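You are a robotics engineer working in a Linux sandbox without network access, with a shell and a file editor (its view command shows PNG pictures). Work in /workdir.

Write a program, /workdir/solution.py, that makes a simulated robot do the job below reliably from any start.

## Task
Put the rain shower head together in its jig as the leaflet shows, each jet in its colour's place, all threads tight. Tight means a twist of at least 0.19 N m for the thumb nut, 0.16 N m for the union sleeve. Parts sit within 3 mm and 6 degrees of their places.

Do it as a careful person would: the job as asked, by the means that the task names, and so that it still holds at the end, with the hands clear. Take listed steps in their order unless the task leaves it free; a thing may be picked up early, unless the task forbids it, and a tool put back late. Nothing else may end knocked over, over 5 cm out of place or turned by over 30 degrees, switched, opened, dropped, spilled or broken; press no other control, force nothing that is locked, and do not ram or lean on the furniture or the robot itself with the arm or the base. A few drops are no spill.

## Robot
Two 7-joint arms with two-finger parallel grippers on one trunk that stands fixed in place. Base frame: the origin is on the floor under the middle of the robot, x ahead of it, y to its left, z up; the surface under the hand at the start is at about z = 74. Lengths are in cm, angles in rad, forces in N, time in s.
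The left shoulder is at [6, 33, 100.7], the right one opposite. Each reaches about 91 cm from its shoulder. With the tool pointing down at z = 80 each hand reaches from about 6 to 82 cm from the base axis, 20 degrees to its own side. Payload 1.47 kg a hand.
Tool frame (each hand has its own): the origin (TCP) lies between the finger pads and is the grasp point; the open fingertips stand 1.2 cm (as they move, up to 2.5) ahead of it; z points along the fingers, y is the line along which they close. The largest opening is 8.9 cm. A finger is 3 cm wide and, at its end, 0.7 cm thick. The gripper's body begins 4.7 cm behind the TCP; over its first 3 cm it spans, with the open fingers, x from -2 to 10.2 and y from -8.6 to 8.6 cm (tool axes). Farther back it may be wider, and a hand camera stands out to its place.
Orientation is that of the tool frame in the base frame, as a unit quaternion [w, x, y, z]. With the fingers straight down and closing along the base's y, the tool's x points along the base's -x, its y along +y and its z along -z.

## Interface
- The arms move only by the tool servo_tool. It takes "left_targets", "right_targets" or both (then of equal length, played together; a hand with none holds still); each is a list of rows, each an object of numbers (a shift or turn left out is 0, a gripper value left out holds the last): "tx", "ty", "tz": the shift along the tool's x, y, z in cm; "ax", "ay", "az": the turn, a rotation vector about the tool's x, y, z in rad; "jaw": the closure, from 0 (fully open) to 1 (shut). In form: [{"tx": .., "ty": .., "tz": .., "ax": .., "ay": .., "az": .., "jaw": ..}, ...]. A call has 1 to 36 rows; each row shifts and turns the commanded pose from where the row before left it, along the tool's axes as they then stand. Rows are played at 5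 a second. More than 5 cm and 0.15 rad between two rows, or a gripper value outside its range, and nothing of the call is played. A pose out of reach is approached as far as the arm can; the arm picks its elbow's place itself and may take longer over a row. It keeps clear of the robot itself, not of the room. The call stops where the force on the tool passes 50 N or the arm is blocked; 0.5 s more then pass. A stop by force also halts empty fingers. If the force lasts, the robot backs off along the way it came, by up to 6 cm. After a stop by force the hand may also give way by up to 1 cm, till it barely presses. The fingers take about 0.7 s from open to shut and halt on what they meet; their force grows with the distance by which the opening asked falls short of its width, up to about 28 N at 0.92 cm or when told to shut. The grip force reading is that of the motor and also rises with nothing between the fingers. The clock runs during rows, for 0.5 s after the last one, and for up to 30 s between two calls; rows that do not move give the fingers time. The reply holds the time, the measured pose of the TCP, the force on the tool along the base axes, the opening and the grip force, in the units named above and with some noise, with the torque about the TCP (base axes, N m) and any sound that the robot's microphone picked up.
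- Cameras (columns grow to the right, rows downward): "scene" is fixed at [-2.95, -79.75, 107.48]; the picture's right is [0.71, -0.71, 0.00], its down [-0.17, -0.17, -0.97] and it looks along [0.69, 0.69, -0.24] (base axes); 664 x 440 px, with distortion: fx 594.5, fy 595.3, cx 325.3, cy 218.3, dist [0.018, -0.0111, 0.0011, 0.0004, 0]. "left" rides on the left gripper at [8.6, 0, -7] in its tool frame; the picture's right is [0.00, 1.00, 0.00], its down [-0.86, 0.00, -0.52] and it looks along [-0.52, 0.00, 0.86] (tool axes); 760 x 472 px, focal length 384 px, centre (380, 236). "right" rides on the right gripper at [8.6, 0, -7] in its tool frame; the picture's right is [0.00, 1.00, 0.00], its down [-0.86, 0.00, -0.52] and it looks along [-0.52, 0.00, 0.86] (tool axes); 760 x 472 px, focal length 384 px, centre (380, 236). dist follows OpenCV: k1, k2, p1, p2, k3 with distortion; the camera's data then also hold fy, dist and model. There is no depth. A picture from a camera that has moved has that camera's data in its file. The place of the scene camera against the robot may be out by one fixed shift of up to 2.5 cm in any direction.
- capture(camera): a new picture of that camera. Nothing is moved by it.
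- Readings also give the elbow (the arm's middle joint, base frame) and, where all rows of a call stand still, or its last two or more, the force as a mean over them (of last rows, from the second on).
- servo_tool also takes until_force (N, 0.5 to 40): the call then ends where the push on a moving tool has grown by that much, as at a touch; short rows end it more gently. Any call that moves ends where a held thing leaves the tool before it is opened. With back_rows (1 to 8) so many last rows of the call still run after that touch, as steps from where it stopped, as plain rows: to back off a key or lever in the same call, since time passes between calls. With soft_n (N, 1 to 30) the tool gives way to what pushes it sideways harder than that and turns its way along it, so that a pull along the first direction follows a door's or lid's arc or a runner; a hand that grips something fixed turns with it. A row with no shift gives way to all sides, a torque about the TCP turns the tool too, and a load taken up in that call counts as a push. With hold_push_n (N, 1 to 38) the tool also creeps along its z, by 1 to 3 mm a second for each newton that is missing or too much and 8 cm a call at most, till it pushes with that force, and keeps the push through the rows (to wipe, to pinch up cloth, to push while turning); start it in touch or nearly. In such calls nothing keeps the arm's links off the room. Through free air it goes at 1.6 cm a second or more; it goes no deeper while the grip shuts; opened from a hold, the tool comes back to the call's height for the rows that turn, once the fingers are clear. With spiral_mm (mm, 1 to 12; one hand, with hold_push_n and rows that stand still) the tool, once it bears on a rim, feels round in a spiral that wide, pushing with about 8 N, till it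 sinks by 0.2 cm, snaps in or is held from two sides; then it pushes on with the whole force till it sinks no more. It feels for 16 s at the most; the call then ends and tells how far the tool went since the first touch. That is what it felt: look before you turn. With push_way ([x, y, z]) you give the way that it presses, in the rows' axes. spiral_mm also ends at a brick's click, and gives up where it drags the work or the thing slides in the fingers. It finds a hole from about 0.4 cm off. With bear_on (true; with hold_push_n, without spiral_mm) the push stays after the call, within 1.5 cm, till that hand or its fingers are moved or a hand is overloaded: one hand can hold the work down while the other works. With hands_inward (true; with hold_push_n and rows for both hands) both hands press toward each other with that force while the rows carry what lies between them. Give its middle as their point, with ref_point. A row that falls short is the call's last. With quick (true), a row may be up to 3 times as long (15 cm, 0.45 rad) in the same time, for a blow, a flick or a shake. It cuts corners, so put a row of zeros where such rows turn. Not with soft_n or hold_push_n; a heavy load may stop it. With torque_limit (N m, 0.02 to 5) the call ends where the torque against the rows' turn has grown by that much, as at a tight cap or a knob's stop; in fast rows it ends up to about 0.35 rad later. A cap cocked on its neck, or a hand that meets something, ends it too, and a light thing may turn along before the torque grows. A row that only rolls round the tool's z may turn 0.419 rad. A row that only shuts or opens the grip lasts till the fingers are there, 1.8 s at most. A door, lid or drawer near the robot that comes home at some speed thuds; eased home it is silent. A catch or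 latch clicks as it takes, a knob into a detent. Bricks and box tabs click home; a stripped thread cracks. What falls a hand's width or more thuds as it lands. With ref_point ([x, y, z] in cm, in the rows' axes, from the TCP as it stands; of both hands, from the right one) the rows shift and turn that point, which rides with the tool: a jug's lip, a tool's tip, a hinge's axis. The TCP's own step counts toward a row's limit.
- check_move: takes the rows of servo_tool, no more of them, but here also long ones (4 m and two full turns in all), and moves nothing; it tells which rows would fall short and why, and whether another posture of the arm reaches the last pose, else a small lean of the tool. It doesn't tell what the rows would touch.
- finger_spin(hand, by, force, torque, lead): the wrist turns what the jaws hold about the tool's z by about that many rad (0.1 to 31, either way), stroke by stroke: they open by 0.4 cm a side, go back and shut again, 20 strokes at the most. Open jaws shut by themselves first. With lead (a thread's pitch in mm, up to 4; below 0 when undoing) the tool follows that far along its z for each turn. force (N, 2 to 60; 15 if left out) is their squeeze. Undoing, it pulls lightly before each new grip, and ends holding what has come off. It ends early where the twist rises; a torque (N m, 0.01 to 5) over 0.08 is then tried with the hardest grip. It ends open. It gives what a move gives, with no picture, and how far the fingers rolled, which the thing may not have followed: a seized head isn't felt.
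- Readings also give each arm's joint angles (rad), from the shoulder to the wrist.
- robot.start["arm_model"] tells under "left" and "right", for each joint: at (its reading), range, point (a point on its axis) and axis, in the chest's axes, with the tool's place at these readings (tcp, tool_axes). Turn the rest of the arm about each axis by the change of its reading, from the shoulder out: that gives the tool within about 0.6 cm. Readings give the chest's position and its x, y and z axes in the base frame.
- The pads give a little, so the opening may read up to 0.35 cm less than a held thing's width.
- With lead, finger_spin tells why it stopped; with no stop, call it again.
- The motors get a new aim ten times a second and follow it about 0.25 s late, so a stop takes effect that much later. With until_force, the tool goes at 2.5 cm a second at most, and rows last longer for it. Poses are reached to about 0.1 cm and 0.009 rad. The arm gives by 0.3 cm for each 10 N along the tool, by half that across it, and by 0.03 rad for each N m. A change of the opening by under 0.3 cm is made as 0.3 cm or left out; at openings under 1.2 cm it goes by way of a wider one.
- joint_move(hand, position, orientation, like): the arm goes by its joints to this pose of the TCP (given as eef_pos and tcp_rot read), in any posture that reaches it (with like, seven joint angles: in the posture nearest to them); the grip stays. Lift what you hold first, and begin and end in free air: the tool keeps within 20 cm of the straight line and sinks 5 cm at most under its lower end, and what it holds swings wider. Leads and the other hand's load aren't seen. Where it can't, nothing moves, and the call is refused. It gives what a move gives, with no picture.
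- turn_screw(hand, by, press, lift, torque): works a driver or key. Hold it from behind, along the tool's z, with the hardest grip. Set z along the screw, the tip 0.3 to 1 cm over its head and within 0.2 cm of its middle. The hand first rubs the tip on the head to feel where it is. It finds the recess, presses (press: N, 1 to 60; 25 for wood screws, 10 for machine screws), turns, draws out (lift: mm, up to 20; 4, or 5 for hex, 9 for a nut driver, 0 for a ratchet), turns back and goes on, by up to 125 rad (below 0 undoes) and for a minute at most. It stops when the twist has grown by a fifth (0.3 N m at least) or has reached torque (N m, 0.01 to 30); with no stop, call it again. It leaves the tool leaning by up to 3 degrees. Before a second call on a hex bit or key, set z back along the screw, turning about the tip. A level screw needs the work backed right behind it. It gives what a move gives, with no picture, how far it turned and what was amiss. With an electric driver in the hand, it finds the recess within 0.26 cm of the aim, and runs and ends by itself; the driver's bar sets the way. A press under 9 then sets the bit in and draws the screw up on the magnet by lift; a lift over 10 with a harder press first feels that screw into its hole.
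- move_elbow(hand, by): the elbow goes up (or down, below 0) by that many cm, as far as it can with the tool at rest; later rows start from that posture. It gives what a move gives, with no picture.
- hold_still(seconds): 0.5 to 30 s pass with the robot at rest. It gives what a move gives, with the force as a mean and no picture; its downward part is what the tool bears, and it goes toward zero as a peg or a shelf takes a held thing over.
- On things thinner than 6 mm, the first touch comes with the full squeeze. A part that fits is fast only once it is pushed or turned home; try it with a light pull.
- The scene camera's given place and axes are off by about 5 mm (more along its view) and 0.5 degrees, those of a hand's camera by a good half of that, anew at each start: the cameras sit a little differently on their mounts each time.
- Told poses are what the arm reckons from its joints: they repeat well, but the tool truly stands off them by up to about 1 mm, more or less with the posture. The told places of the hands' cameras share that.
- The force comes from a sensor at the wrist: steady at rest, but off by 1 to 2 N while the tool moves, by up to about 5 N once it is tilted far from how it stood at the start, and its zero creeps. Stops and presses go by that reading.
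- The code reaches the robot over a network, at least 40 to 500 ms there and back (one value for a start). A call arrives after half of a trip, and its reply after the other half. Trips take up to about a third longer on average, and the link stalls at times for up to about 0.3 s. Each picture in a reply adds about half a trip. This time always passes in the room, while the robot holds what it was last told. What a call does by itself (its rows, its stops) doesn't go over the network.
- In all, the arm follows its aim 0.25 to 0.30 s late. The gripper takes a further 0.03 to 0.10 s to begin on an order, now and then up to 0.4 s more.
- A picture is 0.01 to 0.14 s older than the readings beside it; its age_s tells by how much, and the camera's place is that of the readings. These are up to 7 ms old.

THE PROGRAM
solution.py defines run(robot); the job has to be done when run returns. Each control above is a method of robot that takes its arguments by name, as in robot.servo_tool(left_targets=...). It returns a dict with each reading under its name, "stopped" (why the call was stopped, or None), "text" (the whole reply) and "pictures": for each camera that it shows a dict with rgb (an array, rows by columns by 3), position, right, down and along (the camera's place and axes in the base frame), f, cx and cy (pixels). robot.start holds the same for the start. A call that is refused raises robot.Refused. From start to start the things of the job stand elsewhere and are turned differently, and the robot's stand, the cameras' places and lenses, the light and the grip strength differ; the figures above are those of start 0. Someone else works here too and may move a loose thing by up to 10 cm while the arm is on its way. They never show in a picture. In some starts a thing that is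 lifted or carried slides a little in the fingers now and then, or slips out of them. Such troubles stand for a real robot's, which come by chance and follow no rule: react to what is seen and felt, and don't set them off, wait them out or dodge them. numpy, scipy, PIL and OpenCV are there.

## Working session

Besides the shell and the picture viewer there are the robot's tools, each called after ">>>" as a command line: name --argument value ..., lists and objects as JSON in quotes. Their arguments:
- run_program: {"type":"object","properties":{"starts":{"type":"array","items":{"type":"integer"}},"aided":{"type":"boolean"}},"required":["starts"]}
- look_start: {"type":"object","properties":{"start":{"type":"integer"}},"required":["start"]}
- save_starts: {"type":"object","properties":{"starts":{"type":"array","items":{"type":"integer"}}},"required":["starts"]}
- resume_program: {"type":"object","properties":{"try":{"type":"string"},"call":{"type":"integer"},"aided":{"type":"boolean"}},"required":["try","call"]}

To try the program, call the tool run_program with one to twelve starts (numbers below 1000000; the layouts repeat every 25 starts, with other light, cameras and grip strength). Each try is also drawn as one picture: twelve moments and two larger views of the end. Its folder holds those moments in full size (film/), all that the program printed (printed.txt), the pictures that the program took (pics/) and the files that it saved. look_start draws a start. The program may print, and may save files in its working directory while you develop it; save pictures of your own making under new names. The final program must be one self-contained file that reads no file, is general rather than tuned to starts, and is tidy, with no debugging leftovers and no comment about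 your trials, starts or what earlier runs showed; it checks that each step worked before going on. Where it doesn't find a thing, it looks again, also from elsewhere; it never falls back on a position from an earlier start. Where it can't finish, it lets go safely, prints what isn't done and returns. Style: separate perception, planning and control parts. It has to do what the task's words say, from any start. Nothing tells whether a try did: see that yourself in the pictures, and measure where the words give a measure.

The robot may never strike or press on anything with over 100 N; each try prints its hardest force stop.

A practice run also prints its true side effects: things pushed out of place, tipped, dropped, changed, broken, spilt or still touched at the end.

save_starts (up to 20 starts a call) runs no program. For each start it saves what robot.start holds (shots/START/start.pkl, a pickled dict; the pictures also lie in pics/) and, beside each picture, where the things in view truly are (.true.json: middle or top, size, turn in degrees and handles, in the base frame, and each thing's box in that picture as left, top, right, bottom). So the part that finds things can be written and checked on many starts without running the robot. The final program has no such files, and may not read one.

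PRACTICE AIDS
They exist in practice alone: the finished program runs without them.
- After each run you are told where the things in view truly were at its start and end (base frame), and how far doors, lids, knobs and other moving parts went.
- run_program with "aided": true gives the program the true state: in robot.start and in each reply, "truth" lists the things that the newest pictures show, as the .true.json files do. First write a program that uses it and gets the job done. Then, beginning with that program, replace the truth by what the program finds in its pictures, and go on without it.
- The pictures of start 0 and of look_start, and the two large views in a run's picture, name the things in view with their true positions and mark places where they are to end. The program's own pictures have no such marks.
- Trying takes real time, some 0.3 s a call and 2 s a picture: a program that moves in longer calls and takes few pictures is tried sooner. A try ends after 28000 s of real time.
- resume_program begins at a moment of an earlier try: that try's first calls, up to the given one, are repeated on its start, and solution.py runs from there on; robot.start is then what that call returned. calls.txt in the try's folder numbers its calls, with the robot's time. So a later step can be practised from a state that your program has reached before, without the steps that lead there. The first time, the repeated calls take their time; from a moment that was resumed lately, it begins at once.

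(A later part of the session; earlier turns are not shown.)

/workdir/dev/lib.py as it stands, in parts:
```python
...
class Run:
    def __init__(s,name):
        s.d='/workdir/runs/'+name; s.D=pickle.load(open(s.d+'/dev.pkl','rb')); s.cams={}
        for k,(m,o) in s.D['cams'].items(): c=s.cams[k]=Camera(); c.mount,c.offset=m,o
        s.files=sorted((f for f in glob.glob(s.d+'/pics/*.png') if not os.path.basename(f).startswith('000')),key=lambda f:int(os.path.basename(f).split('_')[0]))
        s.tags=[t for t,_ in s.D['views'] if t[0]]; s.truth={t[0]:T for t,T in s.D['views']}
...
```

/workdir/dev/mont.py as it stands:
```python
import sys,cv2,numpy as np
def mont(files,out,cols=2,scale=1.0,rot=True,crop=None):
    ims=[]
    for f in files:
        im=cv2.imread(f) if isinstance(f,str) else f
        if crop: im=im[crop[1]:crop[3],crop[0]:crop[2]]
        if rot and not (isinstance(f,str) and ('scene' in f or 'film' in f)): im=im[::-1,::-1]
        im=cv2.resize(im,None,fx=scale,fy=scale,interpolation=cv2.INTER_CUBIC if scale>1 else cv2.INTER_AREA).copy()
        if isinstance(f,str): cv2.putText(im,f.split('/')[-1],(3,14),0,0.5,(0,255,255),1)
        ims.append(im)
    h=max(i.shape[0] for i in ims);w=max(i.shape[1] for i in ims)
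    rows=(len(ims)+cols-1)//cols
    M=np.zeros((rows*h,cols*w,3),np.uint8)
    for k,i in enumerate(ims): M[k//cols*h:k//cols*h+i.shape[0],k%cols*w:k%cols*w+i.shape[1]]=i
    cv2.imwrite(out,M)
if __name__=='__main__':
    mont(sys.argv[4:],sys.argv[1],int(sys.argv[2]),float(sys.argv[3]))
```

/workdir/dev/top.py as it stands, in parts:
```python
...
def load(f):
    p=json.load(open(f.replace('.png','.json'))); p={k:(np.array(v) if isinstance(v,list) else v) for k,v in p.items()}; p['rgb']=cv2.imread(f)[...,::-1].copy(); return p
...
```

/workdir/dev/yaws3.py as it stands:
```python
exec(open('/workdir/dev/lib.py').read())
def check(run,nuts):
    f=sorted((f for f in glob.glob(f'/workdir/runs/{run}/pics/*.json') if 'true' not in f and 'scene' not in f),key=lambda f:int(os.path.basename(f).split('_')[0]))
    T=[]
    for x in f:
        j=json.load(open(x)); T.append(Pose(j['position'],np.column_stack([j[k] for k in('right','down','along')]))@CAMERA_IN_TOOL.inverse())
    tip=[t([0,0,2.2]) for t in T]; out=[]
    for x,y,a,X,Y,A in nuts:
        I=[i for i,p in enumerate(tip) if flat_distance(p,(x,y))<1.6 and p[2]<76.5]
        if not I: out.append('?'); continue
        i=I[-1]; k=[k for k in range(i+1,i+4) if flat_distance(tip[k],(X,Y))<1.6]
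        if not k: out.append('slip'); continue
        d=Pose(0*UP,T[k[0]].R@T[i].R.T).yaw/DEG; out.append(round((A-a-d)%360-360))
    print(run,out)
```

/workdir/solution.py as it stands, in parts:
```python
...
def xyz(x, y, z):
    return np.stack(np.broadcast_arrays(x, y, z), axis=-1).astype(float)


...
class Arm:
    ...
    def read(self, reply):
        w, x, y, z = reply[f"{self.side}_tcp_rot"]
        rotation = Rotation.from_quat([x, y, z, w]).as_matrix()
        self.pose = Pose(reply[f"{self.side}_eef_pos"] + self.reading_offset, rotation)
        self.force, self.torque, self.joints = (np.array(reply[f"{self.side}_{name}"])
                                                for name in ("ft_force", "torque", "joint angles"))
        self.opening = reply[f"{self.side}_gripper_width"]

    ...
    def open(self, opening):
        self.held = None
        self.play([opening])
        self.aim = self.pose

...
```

>>> run_program --starts '[600,601,602,603,604,605,606,607,613,617,620,622]'

```text
start 600: the program ran to its end; ended at 1926 s after 1037 calls; force stops 0; side effects: none; picture: runs/036_start600/film.png
truly, at the start (base frame, cm): rain jet middle [47.2, 32.6, 75.0], turned -116.0 degrees; mist jet middle [47.0, 2.6, 75.0], turned 56.0 degrees; rain jet middle [52.9, -0.2, 75.0], turned -140.0 degrees; mist jet middle [52.8, 6.8, 75.0], turned 92.0 degrees; massage jet middle [46.2, 20.0, 75.0], turned 33.0 degrees; mist jet middle [52.0, 18.3, 75.0], turned -176.0 degrees; rain jet middle [56.9, 29.4, 75.0], turned -160.0 degrees; mist jet middle [60.8, 42.0, 75.0], turned -113.0 degrees; rain jet middle [53.3, 23.7, 75.0], turned 150.0 degrees; seal frame middle [67.2, -24.9, 74.8], turned -94.0 degrees; back cover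 middle [69.6, 21.3, 75.9], turned 93.0 degrees; flow limiter middle [49.1, -43.5, 74.8], turned -130.0 degrees; ball joint middle [79.3, -22.9, 76.3], turned -105.0 degrees; inlet filter middle [57.2, -54.3, 75.0], turned -144.0 degrees; thumb nut middle [45.3, -36.3, 74.8], turned -9.0 degrees; thumb nut middle [48.5, -30.9, 74.8], turned -112.0 degrees
truly, at the end (base frame, cm): back cover middle [66.8, -3.0, 77.4], turned 91.0 degrees; ball joint middle [66.9, -3.0, 82.0], turned -90.0 degrees; inlet filter middle [66.9, -3.0, 84.2], turned -98.0 degrees; thumb nut middle [60.5, -9.4, 77.6], turned -171.0 degrees; thumb nut middle [60.4, 3.2, 77.6], turned 87.0 degrees; thumb nut middle [73.0, 3.3, 77.6], turned 119.0 degrees; thumb nut middle [73.1, -9.3, 77.6], turned 28.0 degrees; union sleeve middle [66.8, -3.0, 80.3], turned 171.0 degrees; fittings block middle [65.8, -44.0, 74.8], turned -90.0 degrees
rain jet: fitted
mist jet: fitted
rain jet: fitted
mist jet: fitted
massage jet: fitted
mist jet: fitted
rain jet: fitted
mist jet: fitted
rain jet: fitted
seal frame: fitted
back cover: it has slid in the fingers
back cover: fitted
thumb nut: bears 0.32 N m after 6.6 turns
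thumb nut: bears 0.38 N m after 7.0 turns
thumb nut: bears 0.36 N m after 7.4 turns
thumb nut: bears 0.25 N m after 6.5 turns
thumb nut: bears 0.38 N m after 0.0 turns
thumb nut: fitted
thumb nut: bears 0.35 N m after 0.0 turns
thumb nut: fitted
thumb nut: bears 0.35 N m after 0.0 turns
thumb nut: fitted
thumb nut: bears 0.33 N m after 0.0 turns
thumb nut: fitted
flow limiter: fitted
ball joint: fitted
union sleeve: bears 0.22 N m after 3.0 turns
union sleeve: bears 0.43 N m after 0.0 turns
union sleeve: fitted
inlet filter: fitted

start 601: the program ran to its end; ended at 2031 s after 1152 calls; force stops 0; side effects: none; picture: runs/036_start601/film.png
truly, at the start (base frame, cm): rain jet middle [74.2, 5.6, 75.0], turned -93.0 degrees; mist jet middle [54.8, 30.8, 75.0], turned 106.0 degrees; rain jet middle [44.8, -39.4, 75.0], turned -173.0 degrees; mist jet middle [45.7, 10.8, 75.0], turned -46.0 degrees; massage jet middle [52.4, 23.3, 75.0], turned 102.0 degrees; mist jet middle [52.3, -14.0, 75.0], turned -163.0 degrees; rain jet middle [46.2, -9.6, 75.0], turned 66.0 degrees; mist jet middle [46.4, 19.2, 75.0], turned -10.0 degrees; rain jet middle [48.6, -21.5, 75.0], turned 92.0 degrees; seal frame middle [65.4, -28.6, 74.8], turned -170.0 degrees; back cover middle [67.1, 19.8, 75.9], turned -83.0 degrees; flow limiter middle [53.3, -56.8, 74.8], turned -138.0 degrees; ball joint middle [53.4, -37.9, 76.3], turned 135.0 degrees; inlet filter middle [78.2, -26.4, 75.0], turned 31.0 degrees; thumb nut middle [65.4, -41.5, 74.8], turned -166.0 degrees; thumb nut middle [50.7, -27.9, 74.8], turned 4.0 degrees
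truly, at the end (base frame, cm): seal frame middle [66.6, -7.9, 75.8], turned 180.0 degrees; back cover middle [66.7, -7.9, 77.5], turned -90.0 degrees; ball joint middle [66.7, -7.8, 82.0], turned 163.0 degrees; inlet filter middle [66.8, -7.8, 84.3], turned 40.0 degrees; thumb nut middle [60.4, -14.2, 77.6], turned 50.0 degrees; thumb nut middle [60.4, -1.6, 77.6], turned -155.0 degrees; thumb nut middle [73.0, -1.6, 77.6], turned -134.0 degrees; thumb nut middle [73.0, -14.2, 77.6], turned 161.0 degrees; union sleeve middle [66.7, -7.9, 80.3], turned -76.0 degrees; fittings block middle [65.8, -49.0, 74.8], turned -90.0 degrees
rain jet: fitted
mist jet: fitted
rain jet: fitted
mist jet: fitted
massage jet: fitted
mist jet: fitted
rain jet: fitted
mist jet: fitted
rain jet: fitted
seal frame: fitted
back cover: it is no longer where it was
back cover: fitted
thumb nut: it has slid in the fingers
thumb nut: bears 0.35 N m after 7.3 turns
thumb nut: bears 0.31 N m after 6.8 turns
thumb nut: bears 0.29 N m after 6.8 turns
thumb nut: bears 0.32 N m after 6.9 turns
thumb nut: bears 0.34 N m after 0.0 turns
thumb nut: fitted
thumb nut: bears 0.35 N m after 0.0 turns
thumb nut: fitted
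thumb nut: bears 0.34 N m after 0.0 turns
thumb nut: fitted
thumb nut: bears 0.40 N m after 0.0 turns
thumb nut: fitted
flow limiter: fitted
ball joint: fitted
union sleeve: bears 0.48 N m after 3.4 turns
union sleeve: bears 0.48 N m after 0.0 turns
union sleeve: fitted
inlet filter: fitted

start 602: the program ran to its end; ended at 2723 s after 1386 calls; force stops 0; side effects: none; picture: runs/036_start602/film.png
truly, at the start (base frame, cm): rain jet middle [51.5, 22.2, 75.0], turned 81.0 degrees; mist jet middle [55.5, 15.9, 75.0], turned -133.0 degrees; rain jet middle [55.6, 7.1, 75.0], turned -60.0 degrees; mist jet middle [60.0, 38.0, 75.0], turned -105.0 degrees; massage jet middle [51.7, 56.5, 75.0], turned -124.0 degrees; mist jet middle [52.0, -15.5, 75.0], turned 140.0 degrees; rain jet middle [49.5, 15.1, 75.0], turned -56.0 degrees; mist jet middle [55.2, 49.9, 75.0], turned -166.0 degrees; rain jet middle [85.6, -5.4, 75.0], turned 108.0 degrees; seal frame middle [75.4, -23.5, 74.8], turned 169.0 degrees; back cover middle [75.1, 35.3, 75.9], turned -44.0 degrees; flow limiter middle [59.6, -26.7, 74.8], turned 105.0 degrees; ball joint middle [61.6, -9.0, 76.3], turned -173.0 degrees; inlet filter middle [51.3, -5.2, 75.0], turned 102.0 degrees; thumb nut middle [55.2, -21.4, 74.8], turned 90.0 degrees; thumb nut middle [57.8, -2.5, 74.8], turned -115.0 degrees
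truly, at the end (base frame, cm): back cover middle [71.8, 2.2, 77.4], turned -91.0 degrees; ball joint middle [71.8, 2.2, 82.0], turned -173.0 degrees; inlet filter middle [71.8, 2.2, 84.2], turned 95.0 degrees; thumb nut middle [65.4, -4.2, 77.6], turned -92.0 degrees; thumb nut middle [78.1, 8.3, 77.6], turned 67.0 degrees; thumb nut middle [65.5, 8.4, 77.6], turned 48.0 degrees; thumb nut middle [78.0, -4.3, 77.6], turned 118.0 degrees; union sleeve middle [71.8, 2.2, 80.3], turned 110.0 degrees; fittings block middle [70.8, -39.0, 74.8], turned -90.0 degrees
rain jet: fitted
mist jet: fitted
rain jet: fitted
mist jet: it is no longer where it was
mist jet: fitted
massage jet: fitted
mist jet: fitted
rain jet: fitted
mist jet: fitted
rain jet: fitted
seal frame: fitted
back cover: fitted
thumb nut: bears 0.32 N m after 7.0 turns
thumb nut: bears 0.40 N m after 7.0 turns
thumb nut: bears 0.30 N m after 6.7 turns
thumb nut: bears 0.29 N m after 5.9 turns
thumb nut: bears 0.36 N m after 0.0 turns
thumb nut: fitted
thumb nut: bears 0.35 N m after 0.0 turns
thumb nut: fitted
thumb nut: bears 0.32 N m after 0.0 turns
thumb nut: fitted
thumb nut: bears 0.35 N m after 0.6 turns
thumb nut: bears 0.39 N m after 0.0 turns
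thumb nut: fitted
thumb nut: bears 0.37 N m after 0.0 turns
thumb nut: fitted
thumb nut: bears 0.37 N m after 0.0 turns
thumb nut: fitted
thumb nut: bears 0.35 N m after 0.0 turns
thumb nut: fitted
flow limiter: fitted
ball joint: fitted
union sleeve: bears 0.48 N m after 3.2 turns
union sleeve: bears 0.49 N m after 0.0 turns
union sleeve: fitted
inlet filter: fitted

start 603: the program ran to its end; ended at 2248 s after 1137 calls; force stops 0; side effects: none; picture: runs/036_start603/film.png
truly, at the start (base frame, cm): rain jet middle [49.9, 25.9, 75.0], turned 66.0 degrees; mist jet middle [49.8, 32.6, 75.0], turned -87.0 degrees; rain jet middle [43.5, -5.2, 75.0], turned 165.0 degrees; mist jet middle [46.3, 4.6, 75.0], turned -82.0 degrees; massage jet middle [46.9, 13.7, 75.0], turned -37.0 degrees; mist jet middle [47.6, 20.0, 75.0], turned -96.0 degrees; rain jet middle [55.7, 44.6, 75.0], turned 17.0 degrees; mist jet middle [40.9, 29.5, 75.0], turned 50.0 degrees; rain jet middle [58.0, -12.0, 75.0], turned -170.0 degrees; seal frame middle [62.9, -26.4, 74.8], turned -95.0 degrees; back cover middle [63.5, 25.6, 75.9], turned 84.0 degrees; flow limiter middle [50.7, -18.6, 74.8], turned -171.0 degrees; ball joint middle [66.3, -50.3, 75.0], turned 176.0 degrees; inlet filter middle [42.0, -31.4, 75.0], turned -110.0 degrees; thumb nut middle [69.4, -13.7, 74.8], turned 147.0 degrees; thumb nut middle [48.6, -6.4, 74.8], turned -48.0 degrees
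truly, at the end (base frame, cm): back cover middle [61.6, 2.2, 77.4], turned 90.0 degrees; ball joint middle [61.7, 2.3, 82.0], turned -90.0 degrees; inlet filter middle [61.7, 2.2, 84.2], turned -81.0 degrees; thumb nut middle [55.4, -4.2, 77.6], turned -30.0 degrees; thumb nut middle [68.0, 8.4, 77.6], turned 151.0 degrees; thumb nut middle [55.4, 8.4, 77.6], turned -11.0 degrees; thumb nut middle [68.0, -4.2, 77.6], turned 87.0 degrees; union sleeve middle [61.6, 2.2, 80.3], turned 142.0 degrees; fittings block middle [67.4, -42.4, 74.8], turned -101.0 degrees
rain jet: fitted
mist jet: fitted
rain jet: fitted
mist jet: fitted
massage jet: fitted
mist jet: fitted
rain jet: fitted
mist jet: fitted
rain jet: fitted
seal frame: fitted
back cover: fitted
thumb nut: bears 0.34 N m after 7.0 turns
thumb nut: bears 0.31 N m after 6.8 turns
thumb nut: bears 0.28 N m after 6.5 turns
thumb nut: bears 0.35 N m after 7.3 turns
thumb nut: bears 0.29 N m after 0.0 turns
thumb nut: fitted
thumb nut: bears 0.33 N m after 0.0 turns
thumb nut: fitted
thumb nut: bears 0.29 N m after 0.5 turns
thumb nut: bears 0.30 N m after 0.0 turns
thumb nut: fitted
thumb nut: bears 0.32 N m after 0.0 turns
thumb nut: fitted
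thumb nut: bears 0.28 N m after 0.0 turns
thumb nut: fitted
thumb nut: bears 0.35 N m after 0.0 turns
thumb nut: fitted
flow limiter: fitted
ball joint: fitted
union sleeve: bears 0.42 N m after 3.1 turns
union sleeve: bears 0.42 N m after 0.0 turns
union sleeve: fitted
inlet filter: fitted

start 604: the program ran to its end; ended at 1716 s after 1019 calls; force stops 0; side effects: none; picture: runs/036_start604/film.png
truly, at the start (base frame, cm): rain jet middle [46.0, 46.1, 75.0], turned -19.0 degrees; mist jet middle [55.1, 14.1, 75.0], turned 160.0 degrees; rain jet middle [39.4, -21.6, 75.0], turned 85.0 degrees; mist jet middle [49.3, -7.8, 75.0], turned 45.0 degrees; massage jet middle [44.4, 39.8, 75.0], turned 59.0 degrees; mist jet middle [41.4, 13.2, 75.0], turned 174.0 degrees; rain jet middle [67.5, 11.7, 75.0], turned 167.0 degrees; mist jet middle [48.5, 24.8, 75.0], turned 45.0 degrees; rain jet middle [47.8, 18.6, 75.0], turned 162.0 degrees; seal frame middle [59.7, -24.2, 74.8], turned 177.0 degrees; back cover middle [65.1, 28.8, 75.9], turned -21.0 degrees; flow limiter middle [65.4, -57.8, 74.8], turned 37.0 degrees; ball joint middle [44.3, -49.7, 76.3], turned -120.0 degrees; inlet filter middle [75.9, -16.0, 75.0], turned 113.0 degrees; thumb nut middle [46.5, -44.1, 74.8], turned -107.0 degrees; thumb nut middle [47.6, -26.3, 74.8], turned -21.0 degrees
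truly, at the end (base frame, cm): back cover middle [61.8, -3.1, 77.4], turned -90.0 degrees; ball joint middle [61.8, -3.1, 82.0], turned -59.0 degrees; inlet filter middle [61.9, -3.1, 84.2], turned 129.0 degrees; thumb nut middle [68.0, -9.4, 77.6], turned 94.0 degrees; thumb nut middle [68.0, 3.2, 77.6], turned 178.0 degrees; thumb nut middle [55.4, -9.4, 77.6], turned 0.0 degrees; thumb nut middle [55.4, 3.2, 77.6], turned -151.0 degrees; union sleeve middle [61.8, -3.1, 80.3], turned -57.0 degrees; fittings block middle [60.8, -44.0, 74.8], turned -90.0 degrees
rain jet: fitted
mist jet: fitted
rain jet: it slipped out of the left hand
rain jet: fitted
mist jet: fitted
massage jet: fitted
mist jet: fitted
rain jet: fitted
mist jet: fitted
rain jet: fitted
seal frame: fitted
back cover: fitted
thumb nut: bears 0.31 N m after 7.4 turns
thumb nut: bears 0.32 N m after 7.0 turns
thumb nut: bears 0.29 N m after 7.0 turns
thumb nut: bears 0.28 N m after 7.3 turns
thumb nut: bears 0.34 N m after 0.0 turns
thumb nut: fitted
thumb nut: bears 0.25 N m after 0.0 turns
thumb nut: fitted
thumb nut: bears 0.26 N m after 0.0 turns
thumb nut: fitted
thumb nut: bears 0.33 N m after 0.0 turns
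thumb nut: fitted
flow limiter: fitted
ball joint: fitted
union sleeve: bears 0.40 N m after 3.2 turns
union sleeve: bears 0.37 N m after 0.0 turns
union sleeve: fitted
inlet filter: fitted

start 605: the program ran to its end; ended at 2152 s after 1084 calls; force stops 0; side effects: none; picture: runs/036_start605/film.png
truly, at the start (base frame, cm): rain jet middle [50.1, 32.4, 75.0], turned -2.0 degrees; mist jet middle [54.6, 6.2, 75.0], turned 14.0 degrees; rain jet middle [70.2, 5.8, 75.0], turned 153.0 degrees; mist jet middle [46.8, -15.4, 75.0], turned -61.0 degrees; massage jet middle [52.2, 23.9, 75.0], turned 0.0 degrees; mist jet middle [76.5, 7.7, 75.0], turned 76.0 degrees; rain jet middle [67.3, 22.9, 75.0], turned 146.0 degrees; mist jet middle [59.2, 17.2, 75.0], turned -145.0 degrees; rain jet middle [48.1, 4.9, 75.0], turned -172.0 degrees; seal frame middle [68.2, -31.9, 74.8], turned -10.0 degrees; back cover middle [81.5, 23.8, 75.9], turned 9.0 degrees; flow limiter middle [88.1, -46.0, 74.8], turned 124.0 degrees; ball joint middle [71.3, -56.9, 76.3], turned 135.0 degrees; inlet filter middle [48.4, -39.4, 75.0], turned 180.0 degrees; thumb nut middle [50.4, -8.8, 74.8], turned -167.0 degrees; thumb nut middle [45.6, -2.7, 74.8], turned -28.0 degrees
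truly, at the end (base frame, cm): seal frame middle [66.8, -8.1, 75.8], turned -1.0 degrees; back cover middle [66.7, -8.1, 77.4], turned -1.0 degrees; ball joint middle [66.8, -8.1, 82.0], turned 165.0 degrees; inlet filter middle [66.8, -8.1, 84.2], turned -147.0 degrees; thumb nut middle [60.6, -1.6, 77.6], turned 23.0 degrees; thumb nut middle [73.1, -14.4, 77.6], turned 137.0 degrees; thumb nut middle [60.5, -14.2, 77.6], turned -16.0 degrees; union sleeve middle [66.7, -8.1, 80.3], turned 0.0 degrees; fittings block middle [65.8, -49.0, 74.8], turned -90.0 degrees
rain jet: the fingers don't get hold of it
rain jet: fitted
mist jet: fitted
rain jet: fitted
mist jet: fitted
massage jet: fitted
mist jet: fitted
rain jet: fitted
mist jet: fitted
rain jet: fitted
seal frame: fitted
back cover: it slipped out of the left hand
back cover: fitted
thumb nut: bears 0.39 N m after 6.8 turns
thumb nut: it slipped out of the right hand
thumb nut: bears 0.27 N m after 6.6 turns
thumb nut: it has slid in the fingers
thumb nut: bears 0.31 N m after 6.8 turns
thumb nut: bears 0.31 N m after 6.7 turns
thumb nut: bears 0.35 N m after 0.0 turns
thumb nut: fitted
thumb nut: bears 0.35 N m after 0.0 turns
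thumb nut: fitted
thumb nut: bears 0.33 N m after 0.0 turns
thumb nut: fitted
thumb nut: bears 0.35 N m after 0.0 turns
thumb nut: fitted
flow limiter: fitted
ball joint: fitted
union sleeve: it has slid in the fingers
union sleeve: bears 0.48 N m after 3.1 turns
union sleeve: bears 0.47 N m after 0.0 turns
union sleeve: fitted
inlet filter: fitted

start 606: the program ran to its end; ended at 3241 s after 1670 calls; force stops 0; side effects: none; picture: runs/036_start606/film.png
truly, at the start (base frame, cm): rain jet middle [53.5, 29.8, 75.0], turned 147.0 degrees; mist jet middle [63.5, 35.5, 75.0], turned -23.0 degrees; rain jet middle [59.7, 24.1, 75.0], turned -68.0 degrees; mist jet middle [53.9, -12.3, 75.0], turned -38.0 degrees; massage jet middle [68.7, 24.5, 75.0], turned 78.0 degrees; mist jet middle [59.7, 30.0, 75.0], turned 20.0 degrees; rain jet middle [60.0, 51.9, 75.0], turned -151.0 degrees; mist jet middle [66.3, 49.2, 75.0], turned -129.0 degrees; rain jet middle [56.3, 14.8, 75.0], turned 84.0 degrees; seal frame middle [70.6, -15.4, 74.8], turned -115.0 degrees; back cover middle [79.4, 41.2, 75.9], turned 8.0 degrees; flow limiter middle [56.3, -30.1, 74.8], turned -47.0 degrees; ball joint middle [83.7, -7.3, 76.3], turned 11.0 degrees; inlet filter middle [85.0, -12.7, 75.0], turned 46.0 degrees; thumb nut middle [54.4, 8.3, 74.8], turned 85.0 degrees; thumb nut middle [55.0, 2.4, 74.8], turned -44.0 degrees
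truly, at the end (base frame, cm): back cover middle [71.7, 7.0, 77.4], turned 0.0 degrees; ball joint middle [71.8, 7.1, 82.0], turned 26.0 degrees; inlet filter middle [71.8, 7.0, 84.2], turned 90.0 degrees; thumb nut middle [78.1, 13.3, 77.6], turned -91.0 degrees; thumb nut middle [65.5, 13.4, 77.6], turned 138.0 degrees; thumb nut middle [65.4, 0.8, 77.6], turned 33.0 degrees; thumb nut middle [78.0, 0.7, 77.6], turned 179.0 degrees; union sleeve middle [71.7, 7.0, 80.3], turned -46.0 degrees; fittings block middle [70.8, -34.0, 74.8], turned -90.0 degrees
rain jet: fitted
mist jet: fitted
rain jet: fitted
mist jet: fitted
massage jet: fitted
mist jet: it slipped out of the left hand
mist jet: the fingers don't get hold of it
mist jet: it slipped out of the left hand
mist jet: it has slid in the fingers
mist jet: it has slid in the fingers
mist jet: fitted
rain jet: fitted
mist jet: fitted
rain jet: fitted
seal frame: fitted
back cover: fitted
thumb nut: bears 0.38 N m after 6.6 turns
thumb nut: bears 0.38 N m after 7.4 turns
thumb nut: bears 0.32 N m after 7.1 turns
thumb nut: it slipped out of the right hand
thumb nut: bears 0.36 N m after 6.7 turns
thumb nut: bears 0.37 N m after 0.0 turns
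thumb nut: fitted
thumb nut: bears 0.38 N m after 0.0 turns
thumb nut: fitted
thumb nut: bears 0.38 N m after 0.0 turns
thumb nut: fitted
thumb nut: bears 0.29 N m after 0.0 turns
thumb nut: fitted
flow limiter: fitted
ball joint: fitted
union sleeve: bears 0.36 N m after 3.2 turns
union sleeve: bears 0.52 N m after 0.0 turns
union sleeve: fitted
inlet filter: fitted

start 607: the program ran to its end; ended at 1731 s after 1004 calls; force stops 0; side effects: none; picture: runs/036_start607/film.png
truly, at the start (base frame, cm): rain jet middle [45.2, 27.0, 75.0], turned -144.0 degrees; mist jet middle [51.7, 40.8, 75.0], turned 87.0 degrees; rain jet middle [49.5, -27.8, 75.0], turned -142.0 degrees; mist jet middle [43.6, 39.6, 75.0], turned -12.0 degrees; massage jet middle [50.1, 5.0, 75.0], turned 22.0 degrees; mist jet middle [38.2, 40.1, 75.0], turned 158.0 degrees; rain jet middle [45.5, 34.3, 75.0], turned 93.0 degrees; mist jet middle [43.8, 10.8, 75.0], turned -86.0 degrees; rain jet middle [56.2, 18.1, 75.0], turned 103.0 degrees; seal frame middle [62.6, -18.2, 74.8], turned 16.0 degrees; back cover middle [65.4, 39.3, 75.9], turned -171.0 degrees; flow limiter middle [47.6, -7.3, 74.8], turned 24.0 degrees; ball joint middle [55.9, -5.2, 76.3], turned -30.0 degrees; inlet filter middle [44.1, -23.2, 75.0], turned 139.0 degrees; thumb nut middle [43.9, 20.5, 74.8], turned 3.0 degrees; thumb nut middle [44.1, -39.0, 74.8], turned 26.0 degrees
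truly, at the end (base frame, cm): back cover middle [61.7, 7.1, 77.5], turned 180.0 degrees; ball joint middle [61.8, 7.0, 82.0], turned -16.0 degrees; inlet filter middle [61.8, 7.0, 84.3], turned 152.0 degrees; thumb nut middle [68.0, 13.4, 77.6], turned -135.0 degrees; thumb nut middle [68.0, 0.8, 77.6], turned -117.0 degrees; thumb nut middle [55.4, 13.4, 77.6], turned -7.0 degrees; thumb nut middle [55.4, 0.8, 77.6], turned 139.0 degrees; union sleeve middle [61.7, 7.1, 80.3], turned 109.0 degrees; fittings block middle [60.8, -34.0, 74.8], turned -90.0 degrees
rain jet: fitted
mist jet: fitted
rain jet: fitted
mist jet: fitted
massage jet: fitted
mist jet: fitted
rain jet: fitted
mist jet: fitted
rain jet: it is no longer where it was
rain jet: fitted
seal frame: fitted
back cover: fitted
thumb nut: bears 0.38 N m after 6.9 turns
thumb nut: bears 0.40 N m after 7.1 turns
thumb nut: bears 0.44 N m after 7.1 turns
thumb nut: bears 0.25 N m after 6.8 turns
thumb nut: bears 0.35 N m after 0.0 turns
thumb nut: fitted
thumb nut: bears 0.36 N m after 0.0 turns
thumb nut: fitted
thumb nut: bears 0.30 N m after 0.0 turns
thumb nut: fitted
thumb nut: bears 0.32 N m after 0.0 turns
thumb nut: fitted
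flow limiter: fitted
ball joint: fitted
union sleeve: bears 0.51 N m after 3.0 turns
union sleeve: bears 0.33 N m after 0.0 turns
union sleeve: fitted
inlet filter: fitted

start 613: the program ran to its end; ended at 2074 s after 1147 calls; force stops 0; side effects: none; picture: runs/036_start613/film.png
truly, at the start (base frame, cm): rain jet middle [55.7, 7.4, 75.0], turned -12.0 degrees; mist jet middle [60.7, 32.3, 75.0], turned 107.0 degrees; rain jet middle [52.5, 15.1, 75.0], turned -79.0 degrees; mist jet middle [52.0, 26.8, 75.0], turned 67.0 degrees; massage jet middle [55.6, 54.4, 75.0], turned -57.0 degrees; mist jet middle [60.3, -16.8, 75.0], turned -53.0 degrees; rain jet middle [64.7, 24.5, 75.0], turned 27.0 degrees; mist jet middle [59.9, 37.8, 75.0], turned -85.0 degrees; rain jet middle [57.4, -24.2, 75.0], turned 173.0 degrees; seal frame middle [74.2, -19.5, 74.8], turned -64.0 degrees; back cover middle [79.0, 50.3, 75.9], turned 47.0 degrees; flow limiter middle [54.4, -31.4, 74.8], turned 61.0 degrees; ball joint middle [50.7, -36.1, 76.3], turned -148.0 degrees; inlet filter middle [80.1, -6.8, 75.0], turned 4.0 degrees; thumb nut middle [53.2, -14.0, 74.8], turned 89.0 degrees; thumb nut middle [60.8, -6.0, 74.8], turned 102.0 degrees
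truly, at the end (base frame, cm): back cover middle [71.8, 7.2, 77.4], turned 0.0 degrees; ball joint middle [71.9, 7.1, 82.0], turned -112.0 degrees; inlet filter middle [71.9, 7.1, 84.2], turned 48.0 degrees; thumb nut middle [78.0, 0.7, 77.6], turned -94.0 degrees; thumb nut middle [65.5, 13.4, 77.6], turned -60.0 degrees; thumb nut middle [65.4, 0.8, 77.6], turned 87.0 degrees; thumb nut middle [78.1, 13.3, 77.6], turned 175.0 degrees; union sleeve middle [71.8, 7.2, 80.3], turned 103.0 degrees; fittings block middle [70.8, -34.0, 74.8], turned -90.0 degrees
rain jet: it is no longer where it was
rain jet: fitted
mist jet: fitted
rain jet: it has slid in the fingers
rain jet: fitted
mist jet: fitted
massage jet: fitted
mist jet: fitted
rain jet: fitted
mist jet: fitted
rain jet: fitted
seal frame: fitted
back cover: fitted
thumb nut: bears 0.38 N m after 6.8 turns
thumb nut: bears 0.38 N m after 6.7 turns
thumb nut: bears 0.41 N m after 6.9 turns
thumb nut: bears 0.33 N m after 6.4 turns
thumb nut: bears 0.35 N m after 0.0 turns
thumb nut: fitted
thumb nut: bears 0.45 N m after 0.0 turns
thumb nut: fitted
thumb nut: bears 0.41 N m after 0.0 turns
thumb nut: fitted
thumb nut: bears 0.36 N m after 0.0 turns
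thumb nut: fitted
flow limiter: fitted
ball joint: fitted
union sleeve: bears 0.57 N m after 3.1 turns
union sleeve: bears 0.29 N m after 0.0 turns
union sleeve: fitted
inlet filter: fitted

start 617: the program ran to its end; ended at 2701 s after 1398 calls; force stops 0; side effects: none; picture: runs/036_start617/film.png
truly, at the start (base frame, cm): rain jet middle [64.1, 17.1, 75.0], turned -163.0 degrees; mist jet middle [54.2, 41.8, 75.0], turned 174.0 degrees; rain jet middle [85.8, -14.5, 75.0], turned -107.0 degrees; mist jet middle [53.8, 17.2, 75.0], turned 89.0 degrees; massage jet middle [54.7, 7.9, 75.0], turned -98.0 degrees; mist jet middle [49.5, 5.7, 75.0], turned -177.0 degrees; rain jet middle [60.9, 26.9, 75.0], turned -66.0 degrees; mist jet middle [60.9, 33.0, 75.0], turned 61.0 degrees; rain jet middle [56.7, 0.5, 75.0], turned -126.0 degrees; seal frame middle [75.2, -29.6, 74.8], turned -91.0 degrees; back cover middle [76.3, 22.7, 75.9], turned -2.0 degrees; flow limiter middle [55.6, -9.3, 74.8], turned 22.0 degrees; ball joint middle [60.0, -49.1, 76.3], turned 28.0 degrees; inlet filter middle [51.3, -28.0, 75.0], turned -130.0 degrees; thumb nut middle [79.5, -16.4, 74.8], turned 149.0 degrees; thumb nut middle [59.4, -17.5, 74.8], turned 115.0 degrees
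truly, at the end (base frame, cm): back cover middle [71.9, -3.0, 77.4], turned 0.0 degrees; flow limiter middle [71.9, -2.9, 79.3], turned 21.0 degrees; ball joint middle [72.0, -2.9, 82.0], turned 74.0 degrees; inlet filter middle [72.0, -2.9, 84.2], turned -99.0 degrees; thumb nut middle [78.1, 3.2, 77.6], turned -30.0 degrees; thumb nut middle [65.5, 3.3, 77.6], turned -60.0 degrees; thumb nut middle [65.4, -9.3, 77.6], turned -51.0 degrees; thumb nut middle [78.0, -9.4, 77.6], turned -20.0 degrees; union sleeve middle [71.9, -3.0, 80.3], turned 122.0 degrees; fittings block middle [70.8, -44.0, 74.8], turned -90.0 degrees
rain jet: fitted
mist jet: fitted
rain jet: fitted
mist jet: fitted
massage jet: fitted
mist jet: fitted
rain jet: it has slid in the fingers
rain jet: fitted
mist jet: fitted
rain jet: fitted
seal frame: fitted
back cover: it is no longer where it was
back cover: it has slid in the fingers
back cover: fitted
thumb nut: bears 0.29 N m after 6.9 turns
thumb nut: bears 0.41 N m after 7.0 turns
thumb nut: bears 0.48 N m after 7.1 turns
thumb nut: bears 0.30 N m after 6.9 turns
thumb nut: bears 0.43 N m after 0.0 turns
thumb nut: fitted
thumb nut: bears 0.36 N m after 0.0 turns
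thumb nut: fitted
thumb nut: bears 0.37 N m after 0.0 turns
thumb nut: fitted
thumb nut: bears 0.39 N m after 0.0 turns
thumb nut: fitted
flow limiter: fitted
ball joint: fitted
union sleeve: bears 0.56 N m after 3.0 turns
union sleeve: bears 0.50 N m after 0.0 turns
union sleeve: fitted
inlet filter: fitted

start 620: the program ran to its end; ended at 2211 s after 1205 calls; force stops 0; side effects: none; picture: runs/036_start620/film.png
truly, at the start (base frame, cm): rain jet middle [53.2, 15.0, 75.0], turned 164.0 degrees; mist jet middle [38.8, 23.1, 75.0], turned 7.0 degrees; rain jet middle [46.8, 17.9, 75.0], turned 80.0 degrees; mist jet middle [48.1, -1.8, 75.0], turned -35.0 degrees; massage jet middle [36.1, 35.6, 75.0], turned -116.0 degrees; mist jet middle [60.1, 14.6, 75.0], turned 27.0 degrees; rain jet middle [42.0, 6.4, 75.0], turned -139.0 degrees; mist jet middle [71.2, 22.9, 75.0], turned 176.0 degrees; rain jet middle [47.0, -17.4, 75.0], turned -167.0 degrees; seal frame middle [62.3, -22.9, 74.8], turned -94.0 degrees; back cover middle [58.9, 30.2, 75.9], turned -173.0 degrees; flow limiter middle [44.6, -28.1, 74.8], turned 111.0 degrees; ball joint middle [67.1, -45.2, 76.3], turned -160.0 degrees; inlet filter middle [80.9, -25.5, 75.0], turned -77.0 degrees; thumb nut middle [47.5, 7.8, 74.8], turned 80.0 degrees; thumb nut middle [58.4, -49.9, 74.8], turned 77.0 degrees
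truly, at the end (base frame, cm): back cover middle [61.8, 2.0, 77.4], turned 180.0 degrees; ball joint middle [61.9, 2.0, 82.0], turned -115.0 degrees; inlet filter middle [61.9, 2.1, 84.2], turned -4.0 degrees; thumb nut middle [68.1, 8.3, 77.6], turned 13.0 degrees; thumb nut middle [68.0, -4.3, 77.6], turned -70.0 degrees; thumb nut middle [55.5, 8.4, 77.6], turned -156.0 degrees; thumb nut middle [55.4, -4.2, 77.6], turned 26.0 degrees; union sleeve middle [61.8, 2.0, 80.3], turned -73.0 degrees; fittings block middle [60.8, -39.0, 74.8], turned -90.0 degrees
rain jet: it slipped out of the left hand
rain jet: fitted
mist jet: it has slid in the fingers
mist jet: fitted
rain jet: fitted
mist jet: fitted
massage jet: it has slid in the fingers
massage jet: fitted
mist jet: fitted
rain jet: fitted
mist jet: fitted
rain jet: fitted
seal frame: it slipped out of the right hand
seal frame: fitted
back cover: fitted
thumb nut: it slipped out of the left hand
thumb nut: bears 0.33 N m after 7.2 turns
thumb nut: bears 0.42 N m after 7.2 turns
thumb nut: bears 0.44 N m after 7.0 turns
thumb nut: bears 0.36 N m after 7.1 turns
thumb nut: bears 0.35 N m after 0.0 turns
thumb nut: fitted
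thumb nut: bears 0.42 N m after 0.0 turns
thumb nut: fitted
thumb nut: bears 0.37 N m after 0.0 turns
thumb nut: fitted
thumb nut: bears 0.37 N m after 0.0 turns
thumb nut: fitted
flow limiter: fitted
ball joint: fitted
union sleeve: bears 0.30 N m after 3.3 turns
union sleeve: bears 0.64 N m after 0.0 turns
union sleeve: fitted
inlet filter: fitted

start 622: the program ran to its end; ended at 3539 s after 1859 calls; force stops 0; side effects: none; picture: runs/036_start622/film.png
truly, at the start (base frame, cm): rain jet middle [45.7, 6.0, 75.0], turned 175.0 degrees; mist jet middle [48.6, 17.5, 75.0], turned 115.0 degrees; rain jet middle [48.3, -4.7, 75.0], turned -67.0 degrees; mist jet middle [52.2, 28.6, 75.0], turned 19.0 degrees; massage jet middle [45.8, 43.4, 75.0], turned 180.0 degrees; mist jet middle [46.3, 24.8, 75.0], turned -162.0 degrees; rain jet middle [50.6, 3.4, 75.0], turned 20.0 degrees; mist jet middle [52.0, 41.8, 75.0], turned -76.0 degrees; rain jet middle [45.9, -33.2, 75.0], turned 36.0 degrees; seal frame middle [68.1, -26.5, 74.8], turned -95.0 degrees; back cover middle [70.0, 25.1, 75.9], turned -152.0 degrees; flow limiter middle [69.7, -11.8, 74.8], turned -158.0 degrees; ball joint middle [52.7, -37.4, 76.3], turned -121.0 degrees; inlet filter middle [78.9, -44.0, 75.0], turned 47.0 degrees; thumb nut middle [46.9, -18.6, 74.8], turned -17.0 degrees; thumb nut middle [48.0, -40.0, 74.8], turned 25.0 degrees
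truly, at the end (base frame, cm): back cover middle [66.6, 2.0, 77.4], turned -180.0 degrees; ball joint middle [66.7, 2.1, 82.0], turned -77.0 degrees; inlet filter middle [66.7, 2.2, 84.2], turned 129.0 degrees; thumb nut middle [60.4, 8.3, 77.6], turned 167.0 degrees; thumb nut middle [73.0, -4.3, 77.6], turned -118.0 degrees; thumb nut middle [60.4, -4.3, 77.6], turned -89.0 degrees; thumb nut middle [73.0, 8.3, 77.6], turned 94.0 degrees; union sleeve middle [66.6, 2.0, 80.3], turned -169.0 degrees; fittings block middle [65.8, -39.0, 74.8], turned -90.0 degrees
rain jet: fitted
mist jet: fitted
rain jet: fitted
mist jet: fitted
massage jet: fitted
mist jet: fitted
rain jet: fitted
mist jet: fitted
rain jet: fitted
seal frame: fitted
back cover: fitted
thumb nut: bears 0.31 N m after 7.2 turns
thumb nut: it has slid in the fingers
thumb nut: bears 0.31 N m after 7.1 turns
thumb nut: bears 0.34 N m after 6.9 turns
thumb nut: bears 0.23 N m after 7.7 turns
thumb nut: bears 0.27 N m after 0.0 turns
thumb nut: fitted
thumb nut: bears 0.29 N m after 0.0 turns
thumb nut: fitted
thumb nut: bears 0.31 N m after 0.0 turns
thumb nut: fitted
thumb nut: bears 0.27 N m after 0.0 turns
thumb nut: fitted
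flow limiter: fitted
ball joint: the flow limiter has left its seat
flow limiter: fitted
ball joint: fitted
union sleeve: it has slid in the fingers
union sleeve: it has slid in the fingers
union sleeve: bears 0.31 N m after 3.2 turns
union sleeve: bears 0.40 N m after 0.0 turns
union sleeve: fitted
inlet filter: fitted
```

```bash
cd /workdir && cmp solution.py solution_036.py && cmp solution.py runs/036_start622/solution.py && cat > /tmp/y36.py <<'E'
exec(open('/workdir/dev/yaws3.py').read())
check('036_start600',[(45.3,-36.3,-9,60.5,-9.4,-171),(48.5,-30.9,-112,60.4,3.2,87)])
check('036_start601',[(65.4,-41.5,-166,60.4,-14.2,50),(50.7,-27.9,4,60.4,-1.6,-155)])
check('036_start602',[(55.2,-21.4,90,65.4,-4.2,-92),(57.8,-2.5,-115,78.1,8.3,67)])
check('036_start603',[(69.4,-13.7,147,55.4,-4.2,-30),(48.6,-6.4,-48,68.0,8.4,151)])
check('036_start604',[(46.5,-44.1,-107,68.0,-9.4,94),(47.6,-26.3,-21,68.0,3.2,178)])
check('036_start605',[(45.6,-2.7,-28,60.6,-1.6,23)])
check('036_start606',[(54.4,8.3,85,78.1,13.3,-91),(55.0,2.4,-44,65.5,13.4,138)])
check('036_start607',[(43.9,20.5,3,68.0,13.4,-135),(44.1,-39.0,26,68.0,0.8,-117)])
check('036_start613',[(53.2,-14.0,89,78.0,0.7,-94),(60.8,-6.0,102,65.5,13.4,-60)])
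check('036_start617',[(79.5,-16.4,149,78.1,3.2,-30),(59.4,-17.5,115,65.5,3.3,-60)])
check('036_start620',[(47.5,7.8,80,68.1,8.3,13),(58.4,-49.9,77,68.0,-4.3,-70)])
check('036_start622',[(46.9,-18.6,-17,60.4,8.3,167),(48.0,-40.0,25,73.0,-4.3,-118)])
C={600:(66.8,-3),601:(66.7,-7.9),602:(71.8,2.2),603:(61.6,2.2),604:(61.8,-3.1),605:(66.7,-8.1),606:(71.7,7),607:(61.7,7.1),613:(71.8,7.2),617:(71.9,-3),620:(61.8,2),622:(66.6,2)}
A=[];B=[]
for r,c in C.items():
    d=f'/workdir/runs/036_start{r}'; im=cv2.imread(d+'/film.png')[600:,:640]; im=cv2.resize(im,(400,250),interpolation=cv2.INTER_AREA); cv2.putText(im,str(r),(14,20),0,0.6,(0,255,255),2); B.append(im)
    f=sorted((f for f in glob.glob(d+'/pics/*.png') if 'scene' not in f),key=lambda f:-int(os.path.basename(f).split('_')[0]))
    g=np.linspace(11,-11,260); P=xyz(c[0]+g[:,None],c[1]+g[None],76.0); top=np.zeros((260,260,3),np.uint8)
    for x in f:
        j=json.load(open(x[:-3]+'json')); R=np.column_stack([j[k] for k in('right','down','along')]); q=(P-j['position'])@R
        if q[...,2].min()<3 or q[130,130,2]>40: continue
        u=(384*q[...,:2]/q[...,2:]+[380,236]).astype(np.float32); m=u[60:200,60:200]
        if m.min()<0 or m[...,0].max()>760 or m[...,1].max()>472: continue
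        t=cv2.remap(cv2.imread(x),u[...,0],u[...,1],cv2.INTER_LINEAR); k=t[60:200,60:200].astype(float)
        if ((k[...,0]>1.6*k[...,2])&(k[...,0]>40)).sum()>1300: top=t; break
    top=(255*(top/255)**0.7).astype(np.uint8); cv2.putText(top,f'{r} {os.path.basename(x)}',(4,16),0,0.5,(0,255,255),1); A.append(top)
cv2.imwrite('/tmp/jets.png',np.vstack([np.hstack(A[i:i+4]) for i in(0,4,8)])); cv2.imwrite('/tmp/ends.png',np.vstack([np.hstack(B[i:i+4]) for i in(0,4,8)]))
E
python /tmp/y36.py
```

```text
036_start600 [-192, -191]
036_start601 [-189, -189]
036_start602 [-197, -193]
036_start603 [-192, -191]
036_start604 [-189, -176]
036_start605 ['slip']
036_start606 [-191, -193]
036_start607 [-183, -188]
036_start613 [-198, -192]
036_start617 [-194, -190]
036_start620 ['slip', -192]
036_start622 ['slip', -188]
```

View /tmp/jets.png

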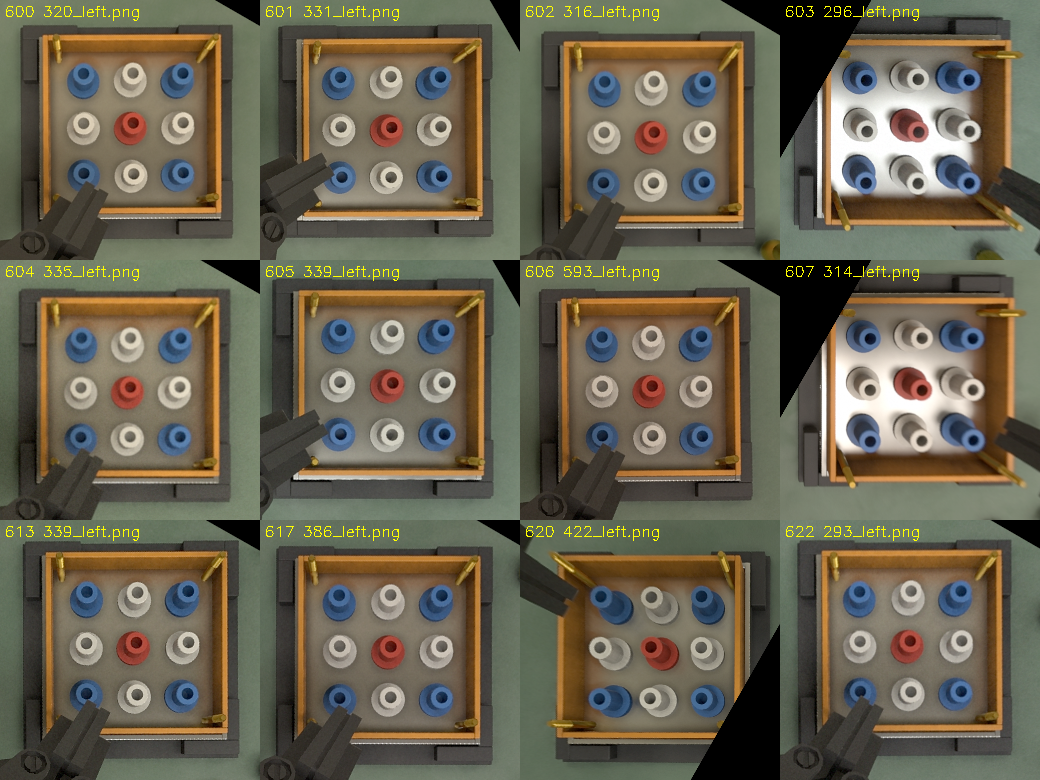

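View /tmp/ends.png

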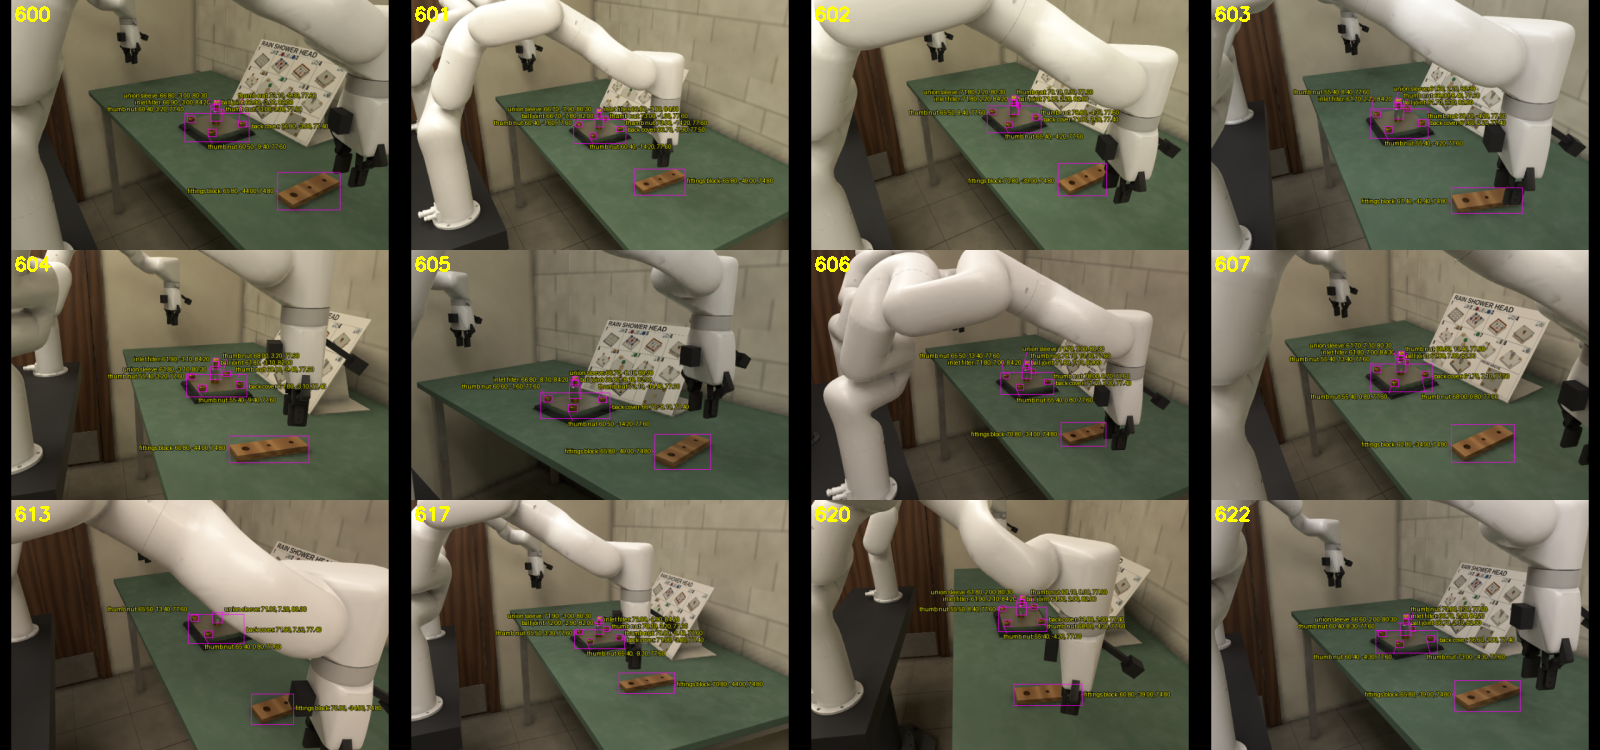

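```bash
cd /workdir && cat > /tmp/l.py <<'E'
exec(open('/workdir/dev/lib.py').read())
def crops(r,c,half,after):
    out=[]
    for x in sorted((f for f in glob.glob(f'/workdir/runs/036_start{r}/pics/*.png') if 'scene' not in f),key=lambda f:int(os.path.basename(f).split('_')[0]))[after:]:
        j=json.load(open(x[:-3]+'json')); R=np.column_stack([j[k] for k in('right','down','along')]); q=(np.array(c)-j['position'])@R
        u=384*q[:2]/q[2]+[380,236]
        if q[2]<3 or q[2]>30 or not(150<u[0]<610 and 60<u[1]<440): continue
        s=100/(half*384/q[2]); im=cv2.warpAffine(cv2.imread(x),np.array([[s,0,100-s*u[0]],[0,s,100-s*u[1]]]),(200,200),flags=cv2.INTER_CUBIC)
        im=(255*(im/255)**0.7).astype(np.uint8); cv2.putText(im,f'{r} {os.path.basename(x)[:-4]}',(3,13),0,0.45,(0,255,255)); out.append(im)
    return out
A=crops(622,(66.6,2,79.5),5,-60)[-29:]+crops(605,(66.7,-8.1,77.6),12,-8)[-3:]
A+=[0*A[0]]*(-len(A)%8); cv2.imwrite('/tmp/lim.png',np.vstack([np.hstack(A[i:i+8]) for i in range(0,len(A),8)]))
E
python /tmp/l.py; cat runs/036_*/printed.txt | grep -v "fitted\|bears" | cut -d: -f2 | sort | uniq -c; grep -l "slipped out" runs/036_*/printed.txt | wc -l; for k in "thumb nut" "union sleeve"; do cat runs/036_*/printed.txt | grep -B1 "$k: fitted" | grep bears | awk '{print $4}' | sort -n | sed -n '1p;$p' | tr '\n' ' '; echo; done
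```

```text
     14  it has slid in the fingers
      5  it is no longer where it was
      6  it slipped out of the left hand
      3  it slipped out of the right hand
      2  the fingers don't get hold of it
      1  the flow limiter has left its seat
4
0.25 0.45 
0.29 0.64 
```

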